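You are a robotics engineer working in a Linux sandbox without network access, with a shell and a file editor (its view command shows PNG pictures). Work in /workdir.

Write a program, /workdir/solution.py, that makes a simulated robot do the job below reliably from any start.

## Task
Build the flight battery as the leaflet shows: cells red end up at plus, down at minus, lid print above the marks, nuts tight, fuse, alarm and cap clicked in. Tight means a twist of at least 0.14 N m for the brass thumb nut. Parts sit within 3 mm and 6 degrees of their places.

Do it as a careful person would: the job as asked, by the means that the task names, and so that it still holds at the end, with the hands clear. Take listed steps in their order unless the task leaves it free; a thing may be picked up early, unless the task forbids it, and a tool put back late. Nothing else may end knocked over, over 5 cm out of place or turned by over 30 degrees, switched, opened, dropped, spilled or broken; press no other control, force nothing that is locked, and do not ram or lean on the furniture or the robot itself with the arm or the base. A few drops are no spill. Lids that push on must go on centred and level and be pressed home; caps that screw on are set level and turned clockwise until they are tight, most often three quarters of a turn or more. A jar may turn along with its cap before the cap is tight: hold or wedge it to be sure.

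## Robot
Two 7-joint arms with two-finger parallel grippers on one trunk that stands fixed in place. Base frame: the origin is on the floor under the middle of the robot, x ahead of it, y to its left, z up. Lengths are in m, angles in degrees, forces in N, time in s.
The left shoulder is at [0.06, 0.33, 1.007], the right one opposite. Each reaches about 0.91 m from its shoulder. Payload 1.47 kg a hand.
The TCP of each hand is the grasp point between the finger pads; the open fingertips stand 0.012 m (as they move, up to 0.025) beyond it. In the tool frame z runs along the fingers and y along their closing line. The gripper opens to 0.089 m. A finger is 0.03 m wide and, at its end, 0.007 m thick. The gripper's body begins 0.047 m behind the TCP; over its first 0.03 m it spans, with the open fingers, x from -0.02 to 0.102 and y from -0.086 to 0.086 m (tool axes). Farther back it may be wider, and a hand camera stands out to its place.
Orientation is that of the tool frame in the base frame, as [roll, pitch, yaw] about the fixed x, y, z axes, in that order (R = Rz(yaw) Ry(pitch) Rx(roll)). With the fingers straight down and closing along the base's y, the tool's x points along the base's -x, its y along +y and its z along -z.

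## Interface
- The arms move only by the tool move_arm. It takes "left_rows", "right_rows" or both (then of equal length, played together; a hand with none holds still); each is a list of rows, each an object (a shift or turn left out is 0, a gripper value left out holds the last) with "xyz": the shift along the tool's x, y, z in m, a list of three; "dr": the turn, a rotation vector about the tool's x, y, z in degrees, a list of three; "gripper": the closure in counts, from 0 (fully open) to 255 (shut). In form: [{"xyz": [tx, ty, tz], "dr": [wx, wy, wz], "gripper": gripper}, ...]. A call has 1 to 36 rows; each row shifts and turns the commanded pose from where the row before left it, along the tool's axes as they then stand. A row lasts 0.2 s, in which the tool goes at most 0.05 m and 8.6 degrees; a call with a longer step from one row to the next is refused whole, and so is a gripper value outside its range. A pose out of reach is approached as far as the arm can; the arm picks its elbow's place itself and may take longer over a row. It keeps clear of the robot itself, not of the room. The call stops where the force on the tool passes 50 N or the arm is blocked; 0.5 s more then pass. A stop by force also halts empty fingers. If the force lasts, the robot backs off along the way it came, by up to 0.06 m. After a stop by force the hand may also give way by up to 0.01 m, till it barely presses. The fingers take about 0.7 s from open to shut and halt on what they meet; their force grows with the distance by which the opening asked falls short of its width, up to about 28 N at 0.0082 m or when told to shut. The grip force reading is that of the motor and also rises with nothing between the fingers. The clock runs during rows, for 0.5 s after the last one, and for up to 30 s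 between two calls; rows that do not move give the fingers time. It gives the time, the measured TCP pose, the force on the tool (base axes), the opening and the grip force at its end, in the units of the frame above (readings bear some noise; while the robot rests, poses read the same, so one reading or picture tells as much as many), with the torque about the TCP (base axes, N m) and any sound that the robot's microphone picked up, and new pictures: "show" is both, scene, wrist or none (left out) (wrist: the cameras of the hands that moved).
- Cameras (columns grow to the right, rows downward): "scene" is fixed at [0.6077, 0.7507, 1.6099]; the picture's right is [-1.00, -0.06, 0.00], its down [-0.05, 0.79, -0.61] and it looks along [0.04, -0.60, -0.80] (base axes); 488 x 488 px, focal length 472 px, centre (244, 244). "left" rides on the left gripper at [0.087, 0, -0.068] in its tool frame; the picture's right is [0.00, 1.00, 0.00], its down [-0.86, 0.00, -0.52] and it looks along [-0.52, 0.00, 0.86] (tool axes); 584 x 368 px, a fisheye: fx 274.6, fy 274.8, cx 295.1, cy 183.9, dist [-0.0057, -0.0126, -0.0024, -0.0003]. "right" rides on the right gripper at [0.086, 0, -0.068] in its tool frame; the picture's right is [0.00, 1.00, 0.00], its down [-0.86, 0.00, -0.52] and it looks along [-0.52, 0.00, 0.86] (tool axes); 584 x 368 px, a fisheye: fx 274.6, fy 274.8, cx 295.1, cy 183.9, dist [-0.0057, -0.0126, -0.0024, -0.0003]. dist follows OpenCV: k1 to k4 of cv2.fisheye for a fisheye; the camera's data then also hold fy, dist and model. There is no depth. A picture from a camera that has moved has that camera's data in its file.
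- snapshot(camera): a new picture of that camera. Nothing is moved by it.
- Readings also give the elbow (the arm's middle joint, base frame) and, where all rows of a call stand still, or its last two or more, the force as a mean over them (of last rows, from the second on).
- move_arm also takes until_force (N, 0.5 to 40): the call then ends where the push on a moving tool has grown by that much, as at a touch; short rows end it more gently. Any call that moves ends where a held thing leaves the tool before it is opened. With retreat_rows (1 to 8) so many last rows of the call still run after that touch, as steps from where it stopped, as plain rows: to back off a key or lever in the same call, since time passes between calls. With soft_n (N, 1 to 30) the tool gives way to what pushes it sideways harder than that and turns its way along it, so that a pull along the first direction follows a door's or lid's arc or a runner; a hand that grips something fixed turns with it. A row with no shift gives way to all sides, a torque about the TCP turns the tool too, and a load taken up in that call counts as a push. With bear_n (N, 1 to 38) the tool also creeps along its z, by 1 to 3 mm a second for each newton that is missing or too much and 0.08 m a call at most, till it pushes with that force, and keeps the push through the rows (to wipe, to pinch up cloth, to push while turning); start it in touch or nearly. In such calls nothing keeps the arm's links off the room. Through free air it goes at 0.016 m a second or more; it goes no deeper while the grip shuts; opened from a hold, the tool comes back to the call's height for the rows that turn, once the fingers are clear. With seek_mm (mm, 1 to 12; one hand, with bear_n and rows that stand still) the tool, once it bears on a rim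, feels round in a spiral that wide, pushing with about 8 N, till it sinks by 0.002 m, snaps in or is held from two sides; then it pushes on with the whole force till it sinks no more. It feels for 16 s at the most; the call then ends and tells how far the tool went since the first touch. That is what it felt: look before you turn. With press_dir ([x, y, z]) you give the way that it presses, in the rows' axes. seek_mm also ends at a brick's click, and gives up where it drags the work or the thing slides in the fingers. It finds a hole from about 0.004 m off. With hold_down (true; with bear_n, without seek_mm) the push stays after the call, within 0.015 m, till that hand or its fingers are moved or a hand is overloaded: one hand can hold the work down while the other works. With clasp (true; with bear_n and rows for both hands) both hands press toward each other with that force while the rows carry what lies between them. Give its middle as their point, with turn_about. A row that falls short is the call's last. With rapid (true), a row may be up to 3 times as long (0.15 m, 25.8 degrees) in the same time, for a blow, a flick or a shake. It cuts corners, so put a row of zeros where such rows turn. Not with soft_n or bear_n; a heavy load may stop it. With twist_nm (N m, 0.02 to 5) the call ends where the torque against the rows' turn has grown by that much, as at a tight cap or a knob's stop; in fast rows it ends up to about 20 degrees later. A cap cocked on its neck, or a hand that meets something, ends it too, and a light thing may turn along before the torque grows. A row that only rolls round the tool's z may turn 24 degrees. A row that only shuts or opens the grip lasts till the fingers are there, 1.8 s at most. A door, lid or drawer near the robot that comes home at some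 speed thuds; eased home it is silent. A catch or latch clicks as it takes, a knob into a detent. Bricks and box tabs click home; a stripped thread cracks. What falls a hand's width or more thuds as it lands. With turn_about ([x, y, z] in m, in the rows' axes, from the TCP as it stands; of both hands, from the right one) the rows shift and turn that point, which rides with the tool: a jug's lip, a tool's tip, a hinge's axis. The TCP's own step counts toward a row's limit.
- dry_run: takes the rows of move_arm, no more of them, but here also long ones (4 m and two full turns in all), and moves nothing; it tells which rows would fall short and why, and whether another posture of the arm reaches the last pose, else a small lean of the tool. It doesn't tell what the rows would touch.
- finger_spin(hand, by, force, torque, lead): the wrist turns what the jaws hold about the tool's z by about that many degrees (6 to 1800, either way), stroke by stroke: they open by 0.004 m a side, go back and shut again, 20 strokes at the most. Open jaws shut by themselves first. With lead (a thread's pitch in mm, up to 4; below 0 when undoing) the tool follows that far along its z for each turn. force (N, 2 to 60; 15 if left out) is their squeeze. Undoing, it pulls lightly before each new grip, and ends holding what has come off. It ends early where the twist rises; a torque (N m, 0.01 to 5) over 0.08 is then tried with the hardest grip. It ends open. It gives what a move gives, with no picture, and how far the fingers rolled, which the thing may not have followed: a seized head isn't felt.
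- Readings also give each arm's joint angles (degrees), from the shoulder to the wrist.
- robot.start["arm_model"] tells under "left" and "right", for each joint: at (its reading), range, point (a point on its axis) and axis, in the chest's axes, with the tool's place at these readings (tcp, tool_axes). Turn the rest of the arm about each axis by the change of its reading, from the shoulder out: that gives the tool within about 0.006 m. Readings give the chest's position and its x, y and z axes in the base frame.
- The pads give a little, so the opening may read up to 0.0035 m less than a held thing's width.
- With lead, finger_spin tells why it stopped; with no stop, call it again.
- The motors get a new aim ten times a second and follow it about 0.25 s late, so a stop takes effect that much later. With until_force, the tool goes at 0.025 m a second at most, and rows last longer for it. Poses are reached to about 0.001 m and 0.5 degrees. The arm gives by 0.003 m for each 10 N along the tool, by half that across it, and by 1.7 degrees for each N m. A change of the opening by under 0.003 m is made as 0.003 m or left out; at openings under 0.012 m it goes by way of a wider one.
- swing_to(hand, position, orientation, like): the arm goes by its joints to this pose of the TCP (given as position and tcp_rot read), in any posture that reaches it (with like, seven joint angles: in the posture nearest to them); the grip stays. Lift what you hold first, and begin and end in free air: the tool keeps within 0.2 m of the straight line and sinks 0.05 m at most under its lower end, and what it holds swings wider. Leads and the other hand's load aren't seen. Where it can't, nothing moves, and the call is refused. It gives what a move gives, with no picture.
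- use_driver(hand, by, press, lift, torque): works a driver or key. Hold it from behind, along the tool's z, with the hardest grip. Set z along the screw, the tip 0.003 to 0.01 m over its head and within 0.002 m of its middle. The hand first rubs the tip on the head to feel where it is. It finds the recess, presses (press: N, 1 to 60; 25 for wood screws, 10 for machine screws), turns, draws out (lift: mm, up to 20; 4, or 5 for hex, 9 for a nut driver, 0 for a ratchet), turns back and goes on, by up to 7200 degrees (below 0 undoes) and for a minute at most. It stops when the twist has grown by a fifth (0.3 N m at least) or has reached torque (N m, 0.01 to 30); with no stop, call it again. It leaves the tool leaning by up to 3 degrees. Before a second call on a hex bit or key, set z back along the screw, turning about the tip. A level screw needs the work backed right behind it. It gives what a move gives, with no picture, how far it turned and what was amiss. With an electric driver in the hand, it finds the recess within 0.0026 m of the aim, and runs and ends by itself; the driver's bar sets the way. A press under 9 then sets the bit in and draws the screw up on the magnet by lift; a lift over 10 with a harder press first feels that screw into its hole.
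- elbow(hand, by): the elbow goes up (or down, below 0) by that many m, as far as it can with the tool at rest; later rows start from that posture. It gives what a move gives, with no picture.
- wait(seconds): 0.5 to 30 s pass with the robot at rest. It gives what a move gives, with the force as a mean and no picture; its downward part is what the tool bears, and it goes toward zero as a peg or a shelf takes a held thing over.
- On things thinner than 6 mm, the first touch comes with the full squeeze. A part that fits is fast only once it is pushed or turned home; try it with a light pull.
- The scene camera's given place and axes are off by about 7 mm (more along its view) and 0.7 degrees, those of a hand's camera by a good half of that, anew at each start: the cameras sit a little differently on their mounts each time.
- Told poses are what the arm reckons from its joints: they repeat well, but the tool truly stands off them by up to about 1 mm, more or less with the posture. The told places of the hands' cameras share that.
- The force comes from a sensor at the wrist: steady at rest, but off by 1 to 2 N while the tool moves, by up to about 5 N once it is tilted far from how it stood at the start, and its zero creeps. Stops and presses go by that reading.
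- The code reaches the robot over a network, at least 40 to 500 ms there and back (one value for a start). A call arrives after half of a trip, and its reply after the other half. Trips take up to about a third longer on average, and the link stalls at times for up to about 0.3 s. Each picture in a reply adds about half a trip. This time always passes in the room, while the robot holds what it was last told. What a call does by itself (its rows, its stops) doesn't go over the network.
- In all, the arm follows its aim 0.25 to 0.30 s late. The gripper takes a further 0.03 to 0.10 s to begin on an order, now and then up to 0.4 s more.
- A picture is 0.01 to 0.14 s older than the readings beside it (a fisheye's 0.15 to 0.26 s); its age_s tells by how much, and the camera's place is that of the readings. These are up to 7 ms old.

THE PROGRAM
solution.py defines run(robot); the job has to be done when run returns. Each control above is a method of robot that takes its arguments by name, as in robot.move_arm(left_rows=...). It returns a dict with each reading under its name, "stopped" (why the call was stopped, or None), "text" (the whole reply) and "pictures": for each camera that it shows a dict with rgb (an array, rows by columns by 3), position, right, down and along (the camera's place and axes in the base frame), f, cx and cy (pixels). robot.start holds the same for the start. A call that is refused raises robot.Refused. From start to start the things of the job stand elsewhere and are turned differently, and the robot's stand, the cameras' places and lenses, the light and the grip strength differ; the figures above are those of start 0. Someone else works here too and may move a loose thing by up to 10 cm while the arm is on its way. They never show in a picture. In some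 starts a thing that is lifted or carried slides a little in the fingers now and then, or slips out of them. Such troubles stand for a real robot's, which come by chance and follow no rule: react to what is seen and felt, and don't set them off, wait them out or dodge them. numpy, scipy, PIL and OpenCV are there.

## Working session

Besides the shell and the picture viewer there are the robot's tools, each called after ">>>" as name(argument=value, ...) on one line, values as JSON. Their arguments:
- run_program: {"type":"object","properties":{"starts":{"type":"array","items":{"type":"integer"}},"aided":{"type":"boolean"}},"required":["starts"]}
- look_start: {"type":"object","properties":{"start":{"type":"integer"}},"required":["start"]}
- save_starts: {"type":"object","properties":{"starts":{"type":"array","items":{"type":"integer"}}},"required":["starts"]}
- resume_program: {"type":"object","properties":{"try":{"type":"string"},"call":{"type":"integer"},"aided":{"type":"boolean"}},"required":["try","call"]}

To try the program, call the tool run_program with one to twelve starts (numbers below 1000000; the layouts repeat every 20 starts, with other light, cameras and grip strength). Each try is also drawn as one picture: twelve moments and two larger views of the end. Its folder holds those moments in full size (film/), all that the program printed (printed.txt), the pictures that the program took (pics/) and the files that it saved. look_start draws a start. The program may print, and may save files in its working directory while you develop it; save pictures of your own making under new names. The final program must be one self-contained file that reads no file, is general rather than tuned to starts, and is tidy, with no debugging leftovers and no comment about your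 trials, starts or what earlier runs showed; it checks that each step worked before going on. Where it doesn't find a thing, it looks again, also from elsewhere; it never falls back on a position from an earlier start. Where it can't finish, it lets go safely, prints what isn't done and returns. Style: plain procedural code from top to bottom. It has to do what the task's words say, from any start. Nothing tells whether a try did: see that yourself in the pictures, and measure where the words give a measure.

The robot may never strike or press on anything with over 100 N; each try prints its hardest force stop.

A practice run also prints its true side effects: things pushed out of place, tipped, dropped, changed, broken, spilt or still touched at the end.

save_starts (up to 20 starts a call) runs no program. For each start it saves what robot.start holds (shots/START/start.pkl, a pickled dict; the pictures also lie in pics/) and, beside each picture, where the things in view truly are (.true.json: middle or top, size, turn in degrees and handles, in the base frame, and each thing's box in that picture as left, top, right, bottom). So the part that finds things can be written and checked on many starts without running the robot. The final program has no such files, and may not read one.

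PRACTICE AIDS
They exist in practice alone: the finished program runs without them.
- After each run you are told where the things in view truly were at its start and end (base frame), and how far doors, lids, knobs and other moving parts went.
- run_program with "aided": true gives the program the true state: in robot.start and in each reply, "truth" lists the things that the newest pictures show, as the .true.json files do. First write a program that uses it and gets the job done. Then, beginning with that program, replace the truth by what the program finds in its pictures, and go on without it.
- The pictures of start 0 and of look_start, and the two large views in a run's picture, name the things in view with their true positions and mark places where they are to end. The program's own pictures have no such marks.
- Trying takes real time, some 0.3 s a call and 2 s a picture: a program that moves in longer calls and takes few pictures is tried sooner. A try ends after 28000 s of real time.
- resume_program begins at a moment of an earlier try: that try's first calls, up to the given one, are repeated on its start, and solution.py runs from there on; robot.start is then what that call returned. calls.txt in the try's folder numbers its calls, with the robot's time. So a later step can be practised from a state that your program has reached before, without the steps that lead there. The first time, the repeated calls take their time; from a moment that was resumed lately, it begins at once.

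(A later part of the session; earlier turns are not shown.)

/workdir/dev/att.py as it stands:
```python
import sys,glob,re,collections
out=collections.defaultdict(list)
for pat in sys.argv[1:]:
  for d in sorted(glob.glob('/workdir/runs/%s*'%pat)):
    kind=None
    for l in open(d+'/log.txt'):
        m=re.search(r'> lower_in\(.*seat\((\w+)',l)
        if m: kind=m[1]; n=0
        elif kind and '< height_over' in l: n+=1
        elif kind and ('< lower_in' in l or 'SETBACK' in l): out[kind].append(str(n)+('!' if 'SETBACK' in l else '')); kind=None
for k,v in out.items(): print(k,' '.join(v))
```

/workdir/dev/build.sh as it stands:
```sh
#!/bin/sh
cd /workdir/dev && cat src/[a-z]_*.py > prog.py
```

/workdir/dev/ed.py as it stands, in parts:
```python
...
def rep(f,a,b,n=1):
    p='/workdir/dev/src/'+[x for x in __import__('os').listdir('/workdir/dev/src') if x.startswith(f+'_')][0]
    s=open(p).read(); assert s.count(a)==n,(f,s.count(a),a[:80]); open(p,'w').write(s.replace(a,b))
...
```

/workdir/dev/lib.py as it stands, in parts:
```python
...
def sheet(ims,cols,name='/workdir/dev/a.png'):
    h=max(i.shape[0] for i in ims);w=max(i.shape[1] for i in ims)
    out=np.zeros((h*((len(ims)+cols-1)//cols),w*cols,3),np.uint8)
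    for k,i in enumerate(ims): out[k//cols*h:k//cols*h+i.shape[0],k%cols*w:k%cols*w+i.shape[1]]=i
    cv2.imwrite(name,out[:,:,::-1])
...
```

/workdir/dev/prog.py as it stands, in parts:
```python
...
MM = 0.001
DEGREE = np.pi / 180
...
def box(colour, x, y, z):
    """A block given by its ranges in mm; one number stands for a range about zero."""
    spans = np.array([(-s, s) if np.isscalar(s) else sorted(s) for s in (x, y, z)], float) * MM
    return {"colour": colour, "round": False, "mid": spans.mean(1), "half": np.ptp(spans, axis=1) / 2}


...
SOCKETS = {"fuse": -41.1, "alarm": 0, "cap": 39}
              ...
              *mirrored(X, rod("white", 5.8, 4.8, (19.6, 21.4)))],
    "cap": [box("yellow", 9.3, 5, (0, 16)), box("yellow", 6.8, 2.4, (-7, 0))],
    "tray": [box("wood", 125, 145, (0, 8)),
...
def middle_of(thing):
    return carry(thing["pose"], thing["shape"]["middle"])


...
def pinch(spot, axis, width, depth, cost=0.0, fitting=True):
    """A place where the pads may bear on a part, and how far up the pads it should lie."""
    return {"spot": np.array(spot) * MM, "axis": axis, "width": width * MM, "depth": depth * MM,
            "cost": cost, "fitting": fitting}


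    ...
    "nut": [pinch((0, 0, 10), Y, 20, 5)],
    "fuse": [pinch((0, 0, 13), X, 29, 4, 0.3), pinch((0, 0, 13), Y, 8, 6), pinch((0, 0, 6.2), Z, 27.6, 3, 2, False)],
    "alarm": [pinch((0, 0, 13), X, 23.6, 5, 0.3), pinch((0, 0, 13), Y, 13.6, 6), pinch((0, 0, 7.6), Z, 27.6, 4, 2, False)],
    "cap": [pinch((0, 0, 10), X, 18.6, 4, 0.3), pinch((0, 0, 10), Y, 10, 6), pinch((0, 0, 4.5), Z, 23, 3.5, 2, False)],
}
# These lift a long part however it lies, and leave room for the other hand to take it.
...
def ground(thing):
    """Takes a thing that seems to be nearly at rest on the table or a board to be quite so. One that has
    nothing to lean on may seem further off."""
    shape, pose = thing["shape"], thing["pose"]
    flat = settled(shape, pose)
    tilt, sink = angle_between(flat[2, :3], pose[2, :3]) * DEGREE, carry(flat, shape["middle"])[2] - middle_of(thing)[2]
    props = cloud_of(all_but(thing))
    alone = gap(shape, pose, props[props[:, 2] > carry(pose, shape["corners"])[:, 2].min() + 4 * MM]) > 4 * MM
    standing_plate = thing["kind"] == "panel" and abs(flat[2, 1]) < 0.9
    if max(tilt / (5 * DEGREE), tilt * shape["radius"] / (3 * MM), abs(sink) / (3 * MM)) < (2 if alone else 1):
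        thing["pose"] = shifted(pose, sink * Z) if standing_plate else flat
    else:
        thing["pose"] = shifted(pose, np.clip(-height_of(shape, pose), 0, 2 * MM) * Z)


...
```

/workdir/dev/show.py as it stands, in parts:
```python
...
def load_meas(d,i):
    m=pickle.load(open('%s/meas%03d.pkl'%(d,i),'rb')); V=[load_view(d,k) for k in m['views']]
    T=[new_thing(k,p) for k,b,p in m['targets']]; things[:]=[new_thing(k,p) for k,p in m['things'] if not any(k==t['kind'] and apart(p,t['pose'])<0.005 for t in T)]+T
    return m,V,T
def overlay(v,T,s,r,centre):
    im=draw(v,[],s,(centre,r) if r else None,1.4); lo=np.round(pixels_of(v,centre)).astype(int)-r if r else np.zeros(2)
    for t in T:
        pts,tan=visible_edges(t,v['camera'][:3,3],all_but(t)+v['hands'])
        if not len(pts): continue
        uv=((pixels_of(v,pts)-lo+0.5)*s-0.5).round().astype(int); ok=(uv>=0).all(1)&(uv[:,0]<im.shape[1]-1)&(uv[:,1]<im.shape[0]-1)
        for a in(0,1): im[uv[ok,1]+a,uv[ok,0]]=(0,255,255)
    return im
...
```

```bash
cd /workdir/dev; for f in ../runs/0{25,30,34,35,37}_*/log.txt; do [ -f $f ] && awk -v f=${f#../runs/} '/> grasp\((cap|fuse|alarm)/{match($0,/grasp\([a-z]+/);k=substr($0,RSTART+6,RLENGTH-6); match($0,/ [XYZ] place/);ax=substr($0,RSTART+1,1); on=1} on&&/\. move_arm/{match($0,/ w[0-9.]+/); w=substr($0,RSTART+2,RLENGTH-2)} on&&/< grasp/{print k,ax,w; on=0}' $f; done | sort | awk '{a[$1" "$2]=a[$1" "$2]" "$3} END{for(k in a)print k":"a[k]}' | sort; sed -n 1644,1720p ../runs/037_start618/log.txt | grep "\. move" | cut -c1-150 | head -40
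```

```text
alarm X: 23.9 23.9 23.9 23.9 24.0 24.0 24.0 24.0 24.0 24.0 24.0 24.0 24.0 24.0 24.0 24.1 24.1 24.1 24.1 24.1 24.1 24.1 24.1 24.1 24.1 24.1 24.1 24.2 24.2 24.2 24.3 24.4 24.5
alarm Y: 15.2 15.2 15.3
alarm Z: 27.2 27.5 27.6 27.7
cap X: 18.7 18.7 18.7 18.7 18.7 18.7 18.7 18.7 18.7 18.8 18.8 18.8 18.8 18.9 18.9 18.9 18.9 18.9 18.9 19.1 19.1 19.1 19.1 19.1 19.2 19.2 19.2 19.2 19.2 19.2 19.3
cap Y: 11.8 11.9 12.0 12.1
cap Z: 22.7 22.8 22.8 23.0 23.3
fuse X: 28.7 28.8 28.8 28.8 28.8 28.8 28.8 28.8 28.8 28.8 28.8 28.8 28.8 28.8 28.8 28.8 28.8 28.9 28.9 28.9 28.9 28.9 28.9 28.9 28.9 28.9 28.9 28.9 28.9 29.0 29.1 29.1 29.1 29.3 29.3
fuse Z: 27.5 27.6 27.6 27.6
1529 2597    . move_arm right [ 645.4 -307.   823.5] F [2.1, 0.2, 1.3] T [-0.05, 0.17, 0.09] w88.8  
1533 2604    . move_arm right [ 645.9 -275.5  832.4] F [2.1, -0.2, -0.2] T [0.03, 0.31, 0.0] w25.2  
1535 2607    . move_arm right [ 645.1 -275.3  789.2] F [2.4, 0.0, 0.3] T [0.0, 0.34, -0.01] w25.2  
1536 2610    . move_arm right [ 645.  -275.7  783.2] F [2.3, 0.1, 0.1] T [-0.01, 0.33, 0.0] w25.2  
1537 2612    . move_arm right [ 644.9 -275.7  784. ] F [2.6, 0.1, 1.2] T [0.01, 0.31, -0.01] w12.0  
1564 2642    . move_arm right [619.1  43.6 888.2] F [2.0, -0.1, 2.7] T [-0.02, 0.33, -0.01] w12.0  
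1568 2648     . move_arm right [619.5  43.9 888. ] F [1.5, -0.3, 5.9] T [0.01, 0.35, -0.01] w12.0  
1569 2649     . move_arm right [620.   44.2 887.7] F [2.0, -0.7, 6.8] T [0.02, 0.34, 0.0] w12.0  
1570 2650     . move_arm right [620.1  44.4 887.7] F [1.6, -0.6, 8.1] T [-0.02, 0.33, 0.0] w12.0  
1571 2651     . move_arm right [620.2  44.5 887.7] F [2.1, 0.1, 8.8] T [-0.01, 0.34, 0.0] w12.0  
1572 2652     . move_arm right [620.5  44.5 887.6] F [1.3, -0.5, 10.9] T [-0.02, 0.35, 0.0] w12.0  
1573 2653     . move_arm right [620.9  44.6 887.7] F [0.8, -0.7, 12.3] T [-0.04, 0.36, -0.01] w12.0  
1574 2653     . move_arm right [620.8  44.6 887.7] F [2.6, 0.0, 13.0] T [0.03, 0.33, 0.0] w12.0  
1575 2654     . move_arm right [620.9  44.5 887.6] F [1.0, -0.3, 14.5] T [0.01, 0.35, 0.0] w12.0  
1576 2655     . move_arm right [620.9  44.6 887.6] F [1.9, -0.3, 15.5] T [0.0, 0.33, 0.0] w12.0  
1577 2656     . move_arm right [621.   44.6 887.6] F [1.5, -0.5, 16.6] T [-0.01, 0.34, 0.0] w12.0  
1578 2657     . move_arm right [621.1  44.8 887.6] F [0.9, -1.2, 18.9] T [-0.02, 0.38, 0.0] w12.0  
1579 2658     . move_arm right [621.3  44.9 887.6] F [1.3, -0.2, 19.9] T [-0.01, 0.36, 0.0] w12.0  
1580 2658     . move_arm right [621.4  44.9 887.5] F [0.6, -0.4, 21.1] T [-0.05, 0.34, -0.01] w12.0  
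1581 2659     . move_arm right [621.4  45.1 887.5] F [1.4, -0.9, 22.1] T [-0.04, 0.37, -0.01] w12.0  
1582 2660     . move_arm right [621.3  45.1 887.5] F [1.6, -0.4, 23.0] T [0.0, 0.35, 0.0] w12.0  
1583 2661     . move_arm right [621.   45.2 887.7] F [0.7, -0.9, 25.9] T [-0.05, 0.4, 0.0] w12.0  
1584 2662     . move_arm right [621.2  45.3 887.7] F [0.2, -1.2, 26.6] T [-0.04, 0.38, 0.0] w12.0  
1585 2663     . move_arm right [621.3  45.3 887.7] F [1.0, -0.5, 27.5] T [0.0, 0.4, -0.01] w12.0  
1586 2663     . move_arm right [621.1  45.4 887.7] F [2.0, -0.6, 28.4] T [0.0, 0.37, 0.0] w12.0  
1587 2664     . move_arm right [621.2  45.4 887.6] F [0.1, -1.2, 30.1] T [0.0, 0.4, 0.0] w12.0  
1589 2668    . move_arm right [621.4  45.6 886.9] F [2.2, -0.4, 0.1] T [0.07, 0.33, -0.01] w25.9  
```

```bash
cd /workdir/dev; cat show.py | head -70; for f in ../runs/037_*/log.txt; do awk '/> grasp\(/{match($0,/grasp\([a-z]+/);k=substr($0,RSTART+6,RLENGTH-6); match($0,/ [XYZ] place/);ax=substr($0,RSTART+1,1); on=1} on&&/\. move_arm/{match($0,/ w[0-9.]+/); w=substr($0,RSTART+2,RLENGTH-2)} on&&/< grasp/{print k,ax,w; on=0}' $f; done | sort | awk '{k=$1" "$2; n[k]++; s[k]+=$3} END{for(k in n)print k,n[k],s[k]/n[k]}' | sort
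```

```text
# show.py run_dir scale radius m40 v12 ... : overlays of measures (m) or views (v) into a.png
from off import *
def rundir(s): return glob.glob('/workdir/runs/%s*'%s)[0] if '_' not in s else glob.glob('/workdir/runs/%s_start%s'%tuple(s.split('_')))[0]
def load_view(d,i):
    v=pickle.load(open('%s/view%03d.pkl'%(d,i),'rb')); v['rgb']=cv2.imdecode(v['png'],1)
    v['hands']=[{'kind':'hand','pose':p,'shape':hand_shape(round(w/MM))} for p,w in v['hands']]
    v['hands'][0]['shape']={**v['hands'][0]['shape'],'blocks':v['hands'][0]['shape']['blocks'][:-4]}
    return v
def load_meas(d,i):
    m=pickle.load(open('%s/meas%03d.pkl'%(d,i),'rb')); V=[load_view(d,k) for k in m['views']]
    T=[new_thing(k,p) for k,b,p in m['targets']]; things[:]=[new_thing(k,p) for k,p in m['things'] if not any(k==t['kind'] and apart(p,t['pose'])<0.005 for t in T)]+T
    return m,V,T
def overlay(v,T,s,r,centre):
    im=draw(v,[],s,(centre,r) if r else None,1.4); lo=np.round(pixels_of(v,centre)).astype(int)-r if r else np.zeros(2)
    for t in T:
        pts,tan=visible_edges(t,v['camera'][:3,3],all_but(t)+v['hands'])
        if not len(pts): continue
        uv=((pixels_of(v,pts)-lo+0.5)*s-0.5).round().astype(int); ok=(uv>=0).all(1)&(uv[:,0]<im.shape[1]-1)&(uv[:,1]<im.shape[0]-1)
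        for a in(0,1): im[uv[ok,1]+a,uv[ok,0]]=(0,255,255)
    return im
def refit_cameras(V,T,doubt=spread(2,0.4)):
    for v in V:
        tw=np.zeros(6); st=doubt**-2.0
        for reach in(7,5,3,2,1.5):
            cam=v['camera']@twisted(tw); M=np.diag(st); p=-st*tw
            for t in T:
                pts,tan=visible_edges(t,cam[:3,3],all_but(t)+v['hands']); k=in_picture(v,project(v,carry(inverse(cam),pts)),6)
                if k.any():
                    o,w,sl=edge_terms(v,cam,pts[k],tan[k],reach); J=-twist_terms(cam,pts[k],sl); M+=J.T@(J*w[:,None]); p+=J.T@(w*o)
            tw+=np.linalg.solve(M,p)
        v['camera']=v['camera']@twisted(tw); print('view',v['id'],'shift',tw[:3]*1000,np.degrees(tw[3:]))
if __name__=='__main__':
    d=rundir(sys.argv[1]); s=float(sys.argv[2]); r=int(sys.argv[3]); ims=[]
    for a in sys.argv[4:]:
        if a[0]=='m':
            m,V,T=load_meas(d,int(a[1:])); V=[{**v,'camera':c} for v,c in zip(V,m['refined'])] if 'refined' in m else V
            ims+=[overlay(v,T,s,r,middle_of(T[0])) for v in V]
        else:
            i,_,k=a[1:].partition(':'); v=load_view(d,int(i)); things[:]=[new_thing(*x) for x in v['things']]
            c=min(of_kind(k),key=lambda t:np.linalg.norm(pixels_of(v,middle_of(t))-(292,184))) if k else None
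            ims.append(overlay(v,things if a[0]=='v' else [],s,r if k else 0,middle_of(c) if k else np.zeros(3)))
    lib.sheet(ims,max(1,min(len(ims),1400//ims[0].shape[1])))
alarm X 12 24.0833
alarm Y 1 15.2
alarm Z 1 27.2
base Y 11 42.0273
cap X 11 18.8818
cap Y 1 12
cap Z 2 23.05
cell Y 67 20.7925
fuse X 12 28.875
fuse Z 1 27.6
grid X 1 22.5
grid Y 11 27.5909
lid X 6 23.5667
lid Y 13 42.1077
link X 4 24.025
link Y 31 6
nut Y 37 19.6459
panel Y 22 2.90455
panel Z 1 89.3
rack X 14 30.8
rack Y 7 30.8429
```

```bash
cd /workdir/dev; python3 - <<'EOF'
from show import *
import re
ims=[]
for d in sorted(glob.glob('/workdir/runs/037_*'))[:6]:
    ids=[int(m) for m in re.findall(r'measure#(\d+) grasp cap',open(d+'/log.txt').read())]
    m,V,T=load_meas(d,ids[1]); V=[{**v,'camera':c} for v,c in zip(V,m['refined'])]
    for v in V[:4]:
        ims.append(overlay(v,T,4.5,36,middle_of(T[0])))
lib.sheet(ims[:16],4)
EOF
```

```text
(no output)
```

View /workdir/dev/a.png

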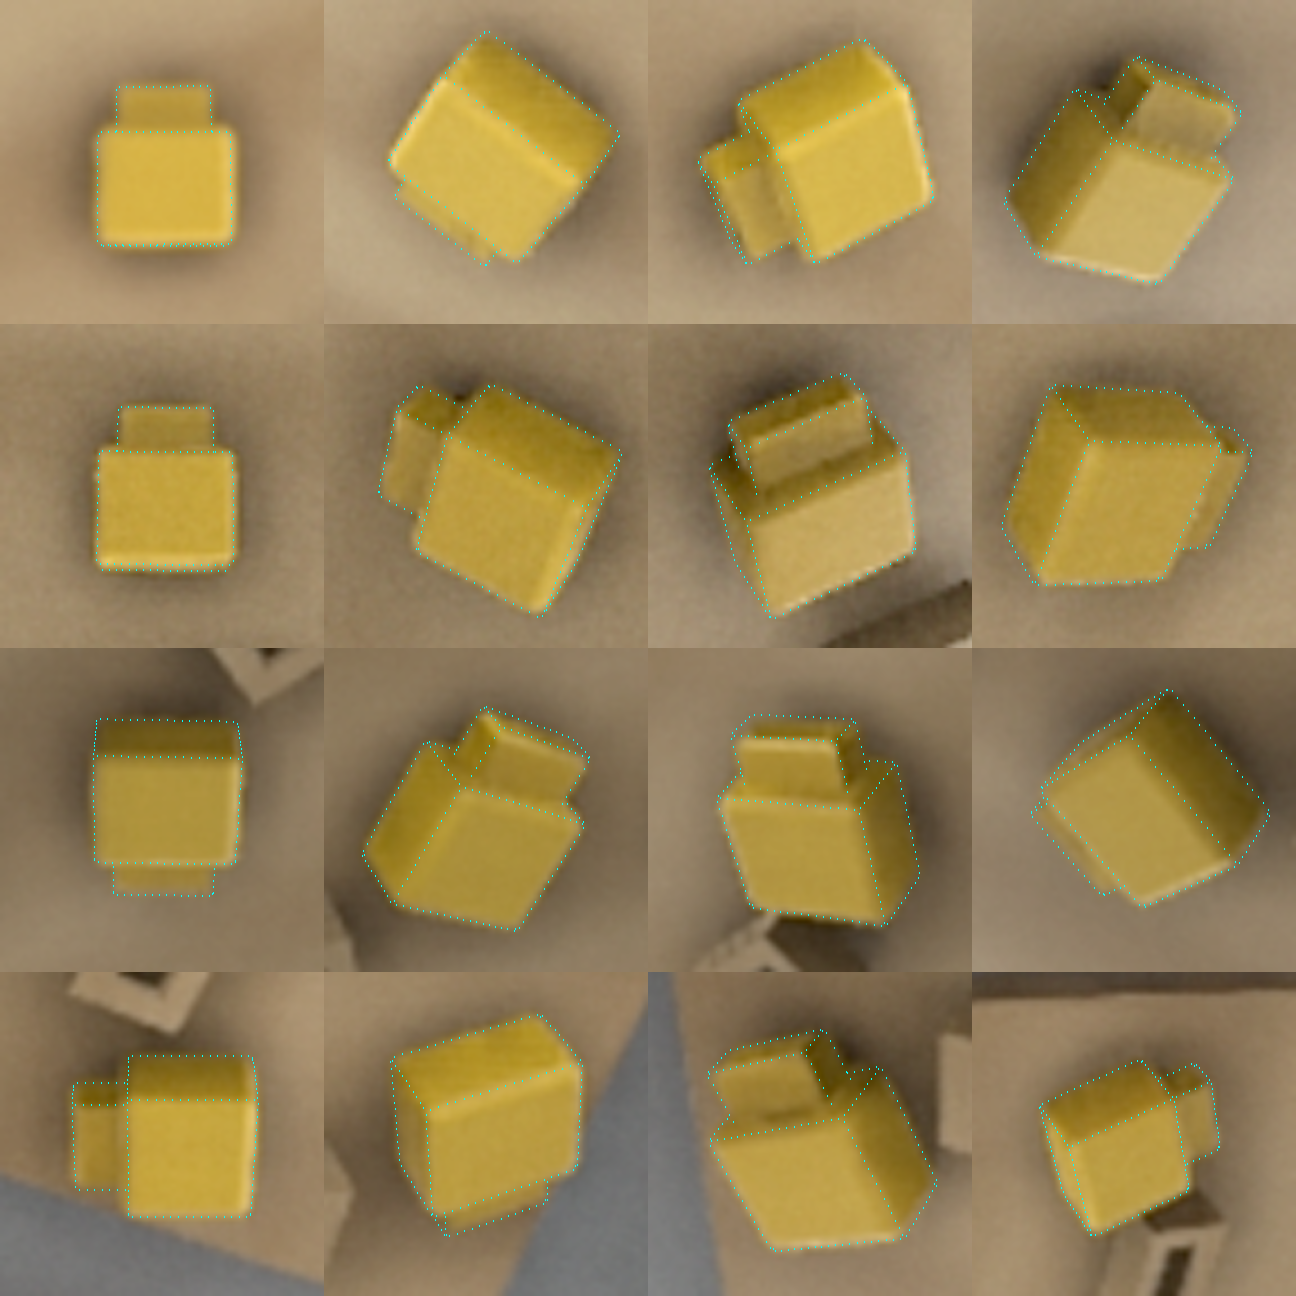

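```bash
cd /workdir/dev; python3 show.py 037_618 4 55 m208 m210 m214
```

```text
(no output)
```

View /workdir/dev/a.png

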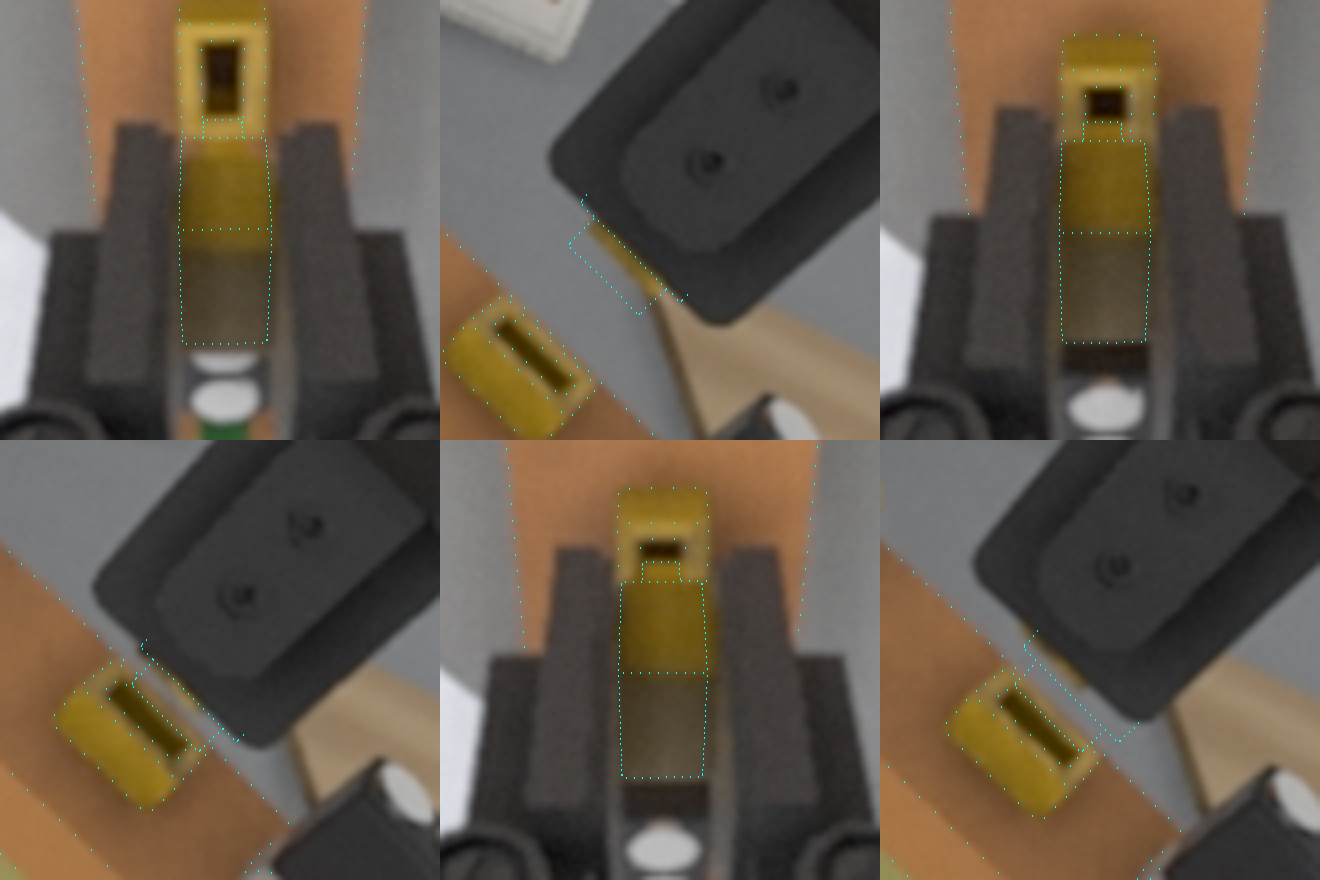

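```bash
cd /workdir/dev; python3 show.py 037_618 4 42 m206; cp a.png b.png; f=$(grep -l "grasp(cap\[ 651.5" ../runs/03[47]_*/log.txt); echo $f; grep -A28 "grasp(cap\[ 651.5" $f | cut -c1-170
```

```text
../runs/034_start411/log.txt
1424 2371   > grasp(cap[ 651.5 -284.4  759.5] up[-0. -0.  1.] yaw90.3 m0.80 f0.70 plan(right c0.1 Y place lean 0 open 26/26))
1425 2371    . move_arm right [ 656.2 -319.4  823.6] F [0.0, 0.2, 0.2] T [-0.05, -0.01, -0.01] w88.7  
1429 2382    views [(296, 'r')]
1429 2382    measure#223 grasp cap 72/102 d[ 0.33 -0.81  1.2 ] r[ 0.9 -0.1 -0.1]
1429 2382    measure#224 grasp cap 318/539 d[ 0.23 -0.05  2.03] r[ 1.9  0.2 -0.3]
1430 2382    . move_arm right [ 651.7 -284.6  832.6] F [-0.4, 0.2, 0.5] T [-0.05, -0.09, -0.02] w25.2  
1432 2385    . move_arm right [ 651.3 -284.2  788.9] F [-0.2, 0.4, 0.4] T [-0.09, -0.05, -0.01] w25.2  
1433 2388    . move_arm right [ 651.6 -284.1  783.1] F [-0.4, 0.3, 0.6] T [-0.07, -0.07, -0.02] w25.2  
1434 2390    . move_arm right [ 651.6 -284.   783.1] F [-0.3, 0.4, 0.5] T [-0.08, -0.06, -0.01] w12.1  
1434 2391   < grasp = None 
1436 2394  < pick = None 
1436 2394  > insert(plan(right c0.1 Y place lean 0 open 26/26) seat(cap [39.  0. 20.]) P[39.  0. 20.] z[ 0. -0.  1.] x[-1.  0. -0.])
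1436 2394   > offer(right seat(cap [39.  0. 20.]) P[39.  0. 20.] z[ 0. -0.  1.] x[-1.  0. -0.])
1441 2398    views [(297, 'r')]
1441 2398    measure#225 is_there lid 114/127 d[ 0.78 -0.91  0.11] r[ 0.  0. -0.]
1441 2398    > watch(right seat(cap [39.  0. 20.]) P[39.  0. 20.] z[ 0. -0.  1.] x[-1.  0. -0.])
1443 2406    < watch = True 
1443 2406    > align([right,left] seat(cap [39.  0. 20.]) P[39.  0. 20.] z[ 0. -0.  1.] x[-1.  0. -0.] 0.0240)
1447 2408     views [(298, 'r'), (299, 'l')]
1447 2408     measure#226 measure_held cap 96/149 d[-0.01 -0.88  3.23] r[0.4 0.  0.2]; lid 382/417 d[ 0.16 -0.36 -0.35] r[ 0. -0. -0.]
1447 2408     < follow_slide(right) = None 
1447 2408     measure#227 measure_held cap 69/122 d[-0.21 -1.36  0.03] r[-2.4  0.   0.3]; lid 377/411 d[ 0.33 -0.21  0.25] r[ 0. -0.  0.]
1447 2408     < misfit(cap[625.9  -6.3 888.5] up[-0.01  0.01  1.  ] yaw-89.9 m0.80 f0.70 P[626.4  -5.7 879.7] z[-0. -0.  1.] x[-0. -1. -0.]) = 0.0009 
1447 2408    < align = None 
1447 2408   < offer = [right,left] 2s
1447 2408   > lower_in([right,left] seat(cap [39.  0. 20.]) P[39.  0. 20.] z[ 0. -0.  1.] x[-1.  0. -0.])
1447 2408    > align([right,left] seat(cap [39.  0. 20.]) P[39.  0. 20.] z[ 0. -0.  1.] x[-1.  0. -0.] 0.0120)
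1451 2411     views [(300, 'r'), (301, 'l')]
1451 2411     measure#228 measure_held cap 109/149 d[-0.22 -0.49 -1.49] r[ 1.6 -0.3 -0.3]; lid 349/387 d[ 0.27  0.5  -0.08] r[-0.  -0.   0.1]
```

View /workdir/dev/a.png

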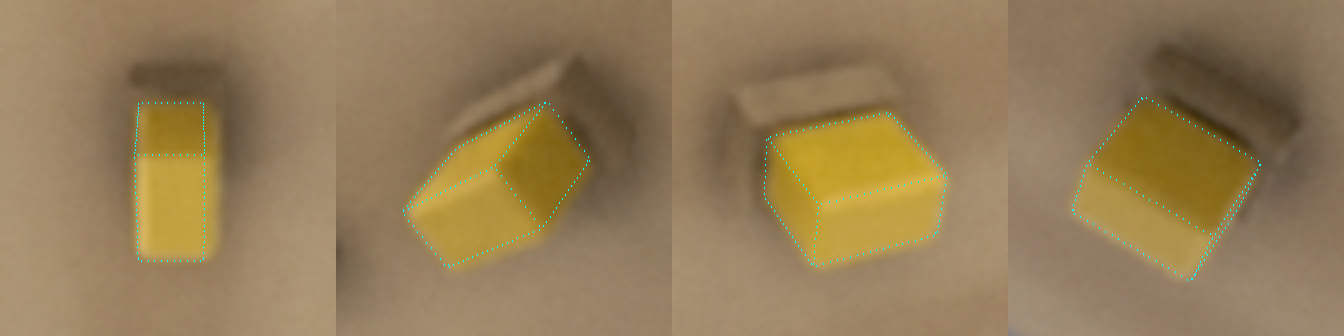

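```bash
cd /workdir/dev; grep -h "> press_home" ../runs/03[457]_*/log.txt | sed -E 's/.*press_home\(([a-z]+).*/\1/' | sort | uniq -c; grep -h "> lower_in" ../runs/03[457]_*/log.txt | sed -E 's/.*seat\(([a-z]+).*/\1/' | sort | uniq -c; python3 att.py 034 037; grep -h "grasp(\(alarm\|fuse\|cap\).*up\[[-0-9. ]* 1\. *\]" ../runs/0[23]*/log.txt -A6 | grep "> grasp\|measure#" | cut -c1-150 | head -40
```

```text
      2 alarm
      4 cap
     27 alarm
     27 cap
    177 cell
     27 fuse
     29 grid
     29 lid
     84 link
     57 nut
     61 panel
cell 1 1 1 1 1 1 1 1 1 1 1 1 1 1 2 1 1 1 1 1 1 1 1 1 1 1 1 1 1 1 1 1 1 1 1 1 1 1 1 1 1 1 1 1 1 1 1 1 1 1 1 1 1 1 1 1 1 1 1 1 1 1 1 1 1 1 1 1 1 1 1 1 1 1 1 1 1 1 1 1 1 1 1 1 1 1 1 1 1 1 1 1 1 1 1 1 1 1 1 1 1 1 1 1 1 1 1 1 1 1 1 1 1 1 1 1 1 1 1 1
grid 1 1 1 1 1 1 1 1 1 1 1 1 1 1 1 1 1 3 1 1
link 1 1 1 1 1 1 1 1 1 1 1 1 1 1 1 1 1 1 1 1 1 1 1 1 1 1 1 1 1 1 1 1 3 1 1 1 1 1 1 1 1 1 1 1 1 1 1 2 1 1 1 1 1 1 1 1 1 1 1 1
panel 1 1 1 1 1 1 1 1 1 1 1 1 1 1 1 1 1 1 1 1 1 1 1 1 1 1 1 1 1 1 1 1 1 1 1 3 1 1 1 1
lid 1 1 1 1 1 1 2 1 1 1 1 1 1 1 1 1 1 1 1 1
nut 1 1 6 1 1 1 1 1 1 1 1 1 6 1 1 1 1 3 1 1 2 1 1 1 1 1 1 1 4 1 1 1 1 1 1 1 1 1 1
fuse 1 1 1 1 1 1 1 1 1 1 1 1 1 1 1 1 1 1 1
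alarm 3 1 1 1 1 1 1 1 1 1 1 1 1 1 1 1 1 1 2
cap 1 1 1 1 1 1 1 1 1 1 1 1 1 1 1 1 1 1 1 1
1136 2181   > grasp(alarm[649.3 -86.1 765.4] up[ 0.01 -0.03  1.  ] yaw-103.0 m0.25 f0.75 plan(right c0.3 Y place lean 0 open 29/29))
1140 2189    measure#167 grasp alarm 155/212 d[-0.42 -1.46  2.47] r[-1.1 -0.8  0.7]
1140 2189    measure#168 grasp alarm 636/980 d[-0.18  0.07  0.52] r[ 0.2 -0.2  0. ]
1424 2371   > grasp(cap[ 651.5 -284.4  759.5] up[-0. -0.  1.] yaw90.3 m0.80 f0.70 plan(right c0.1 Y place lean 0 open 26/26))
1429 2382    measure#223 grasp cap 72/102 d[ 0.33 -0.81  1.2 ] r[ 0.9 -0.1 -0.1]
1429 2382    measure#224 grasp cap 318/539 d[ 0.23 -0.05  2.03] r[ 1.9  0.2 -0.3]
1729 2828   > grasp(alarm[649.4 -86.6 765.4] up[-0.01  0.02  1.  ] yaw77.2 m0.26 f0.43 plan(right c0.5 Y place lean 0 open 29/29))
1734 2839    measure#264 grasp alarm 151/218 d[-0.72 -1.48  2.57] r[-1.1 -0.4  0.2]
1734 2839    measure#265 grasp alarm 612/950 d[-0.38 -0.2   0.85] r[-0.2 -0.4  0.1]
1528 2597   > grasp(cap[ 645.5 -275.6  759.5] up[-0.  0.  1.] yaw-87.0 m0.81 f0.68 plan(right c0.2 Y place lean 0 open 26/26))
1532 2604    measure#205 grasp cap 64/102 d[-0.43 -0.4   0.48] r[ 0.8 -0.1  0.2]
1532 2604    measure#206 grasp cap 320/513 d[-0.18  0.21  1.69] r[ 0.1 -1.3  0.6]
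```

```bash
cd /workdir/dev; cat ed.py; cat > /tmp/e1.py <<'EOF'
from ed import *
rep('b', 'box("yellow", 9.3, 5, (0, 16)), box("yellow", 6.8, 2.4, (-7, 0))', 'box("yellow", 9.3, 5.3, (0, 16)), box("yellow", 6.8, 2.4, (-6.7, 0))')
rep('e', '''    "fuse": [pinch((0, 0, 13), X, 29, 4, 0.3), pinch((0, 0, 13), Y, 8, 6), pinch((0, 0, 6.2), Z, 27.6, 3, 2, False)],
    "alarm": [pinch((0, 0, 13), X, 23.6, 5, 0.3), pinch((0, 0, 13), Y, 13.6, 6), pinch((0, 0, 7.6), Z, 27.6, 4, 2, False)],
    "cap": [pinch((0, 0, 10), X, 18.6, 4, 0.3), pinch((0, 0, 10), Y, 10, 6), pinch((0, 0, 4.5), Z, 23, 3.5, 2, False)],
''', '''    "fuse": [pinch((0, 0, 13), X, 29, 4), pinch((0, 0, 13), Y, 9, 4, 1), pinch((0, 0, 6.2), Z, 27.6, 3, 2, False)],
    "alarm": [pinch((0, 0, 13), X, 24, 5), pinch((0, 0, 13), Y, 15, 4, 1), pinch((0, 0, 7.6), Z, 27.6, 4, 2, False)],
    "cap": [pinch((0, 0, 10), X, 19, 4), pinch((0, 0, 10), Y, 12, 3, 1), pinch((0, 0, 4.5), Z, 23, 3.5, 2, False)],
''')
rep('f', '''    standing_plate = thing["kind"] == "panel" and abs(flat[2, 1]) < 0.9
    if max(tilt / (5 * DEGREE), tilt * shape["radius"] / (3 * MM), abs(sink) / (3 * MM)) < (2 if alone else 1):
''', '''    off = max(tilt / (5 * DEGREE), tilt * shape["radius"] / (3 * MM), abs(sink) / (3 * MM))
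    standing_plate = thing["kind"] == "panel" and abs(flat[2, 1]) < 0.9
    hangs_in_holder = thing["kind"] in SOCKETS and flat[2, 2] > 0.9
    if off < (2 if alone else 1) and not hangs_in_holder:
''')
EOF
PYTHONPATH=. python3 /tmp/e1.py; ./build.sh; awk 'length>120{print FILENAME": "FNR": "length}' src/*.py; time python3 fake.py "range(49,51)" 2>&1 | tail -8
```

```text
import sys
def rep(f,a,b,n=1):
    p='/workdir/dev/src/'+[x for x in __import__('os').listdir('/workdir/dev/src') if x.startswith(f+'_')][0]
    s=open(p).read(); assert s.count(a)==n,(f,s.count(a),a[:80]); open(p,'w').write(s.replace(a,b))
def redef(f,name,new):
    import re
    p='/workdir/dev/src/'+[x for x in __import__('os').listdir('/workdir/dev/src') if x.startswith(f+'_')][0]
    s=open(p).read(); m=re.search(r'^def %s\(.*?(?=\n\n\n|\n*\Z)'%name,s,re.S|re.M); assert m,name
    open(p,'w').write(s[:m.start()]+new.strip('\n')+s[m.end():])
src/c_vision.py: 166: 122
src/c_vision.py: 412: 127
src/c_vision.py: 467: 122
src/c_vision.py: 508: 122
src/d_motion.py: 54: 126
src/e_grasps.py: 109: 126
src/e_grasps.py: 115: 125
src/e_grasps.py: 293: 123
src/f_handling.py: 38: 124
src/f_handling.py: 111: 127
src/f_handling.py: 116: 123
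src/f_handling.py: 235: 122
src/f_handling.py: 252: 121
src/f_handling.py: 362: 121
src/f_handling.py: 421: 126
src/f_handling.py: 430: 125
src/f_handling.py: 445: 121
src/g_task.py: 168: 125
src/g_task.py: 195: 121
src/g_task.py: 380: 126
49 144s 0.61,0.02,89 grid lid nut cap 
50 106s 0.57,0.07,89 lid nut 
real	4m11.668s
user	4m11.293s
sys	0m0.171s
```

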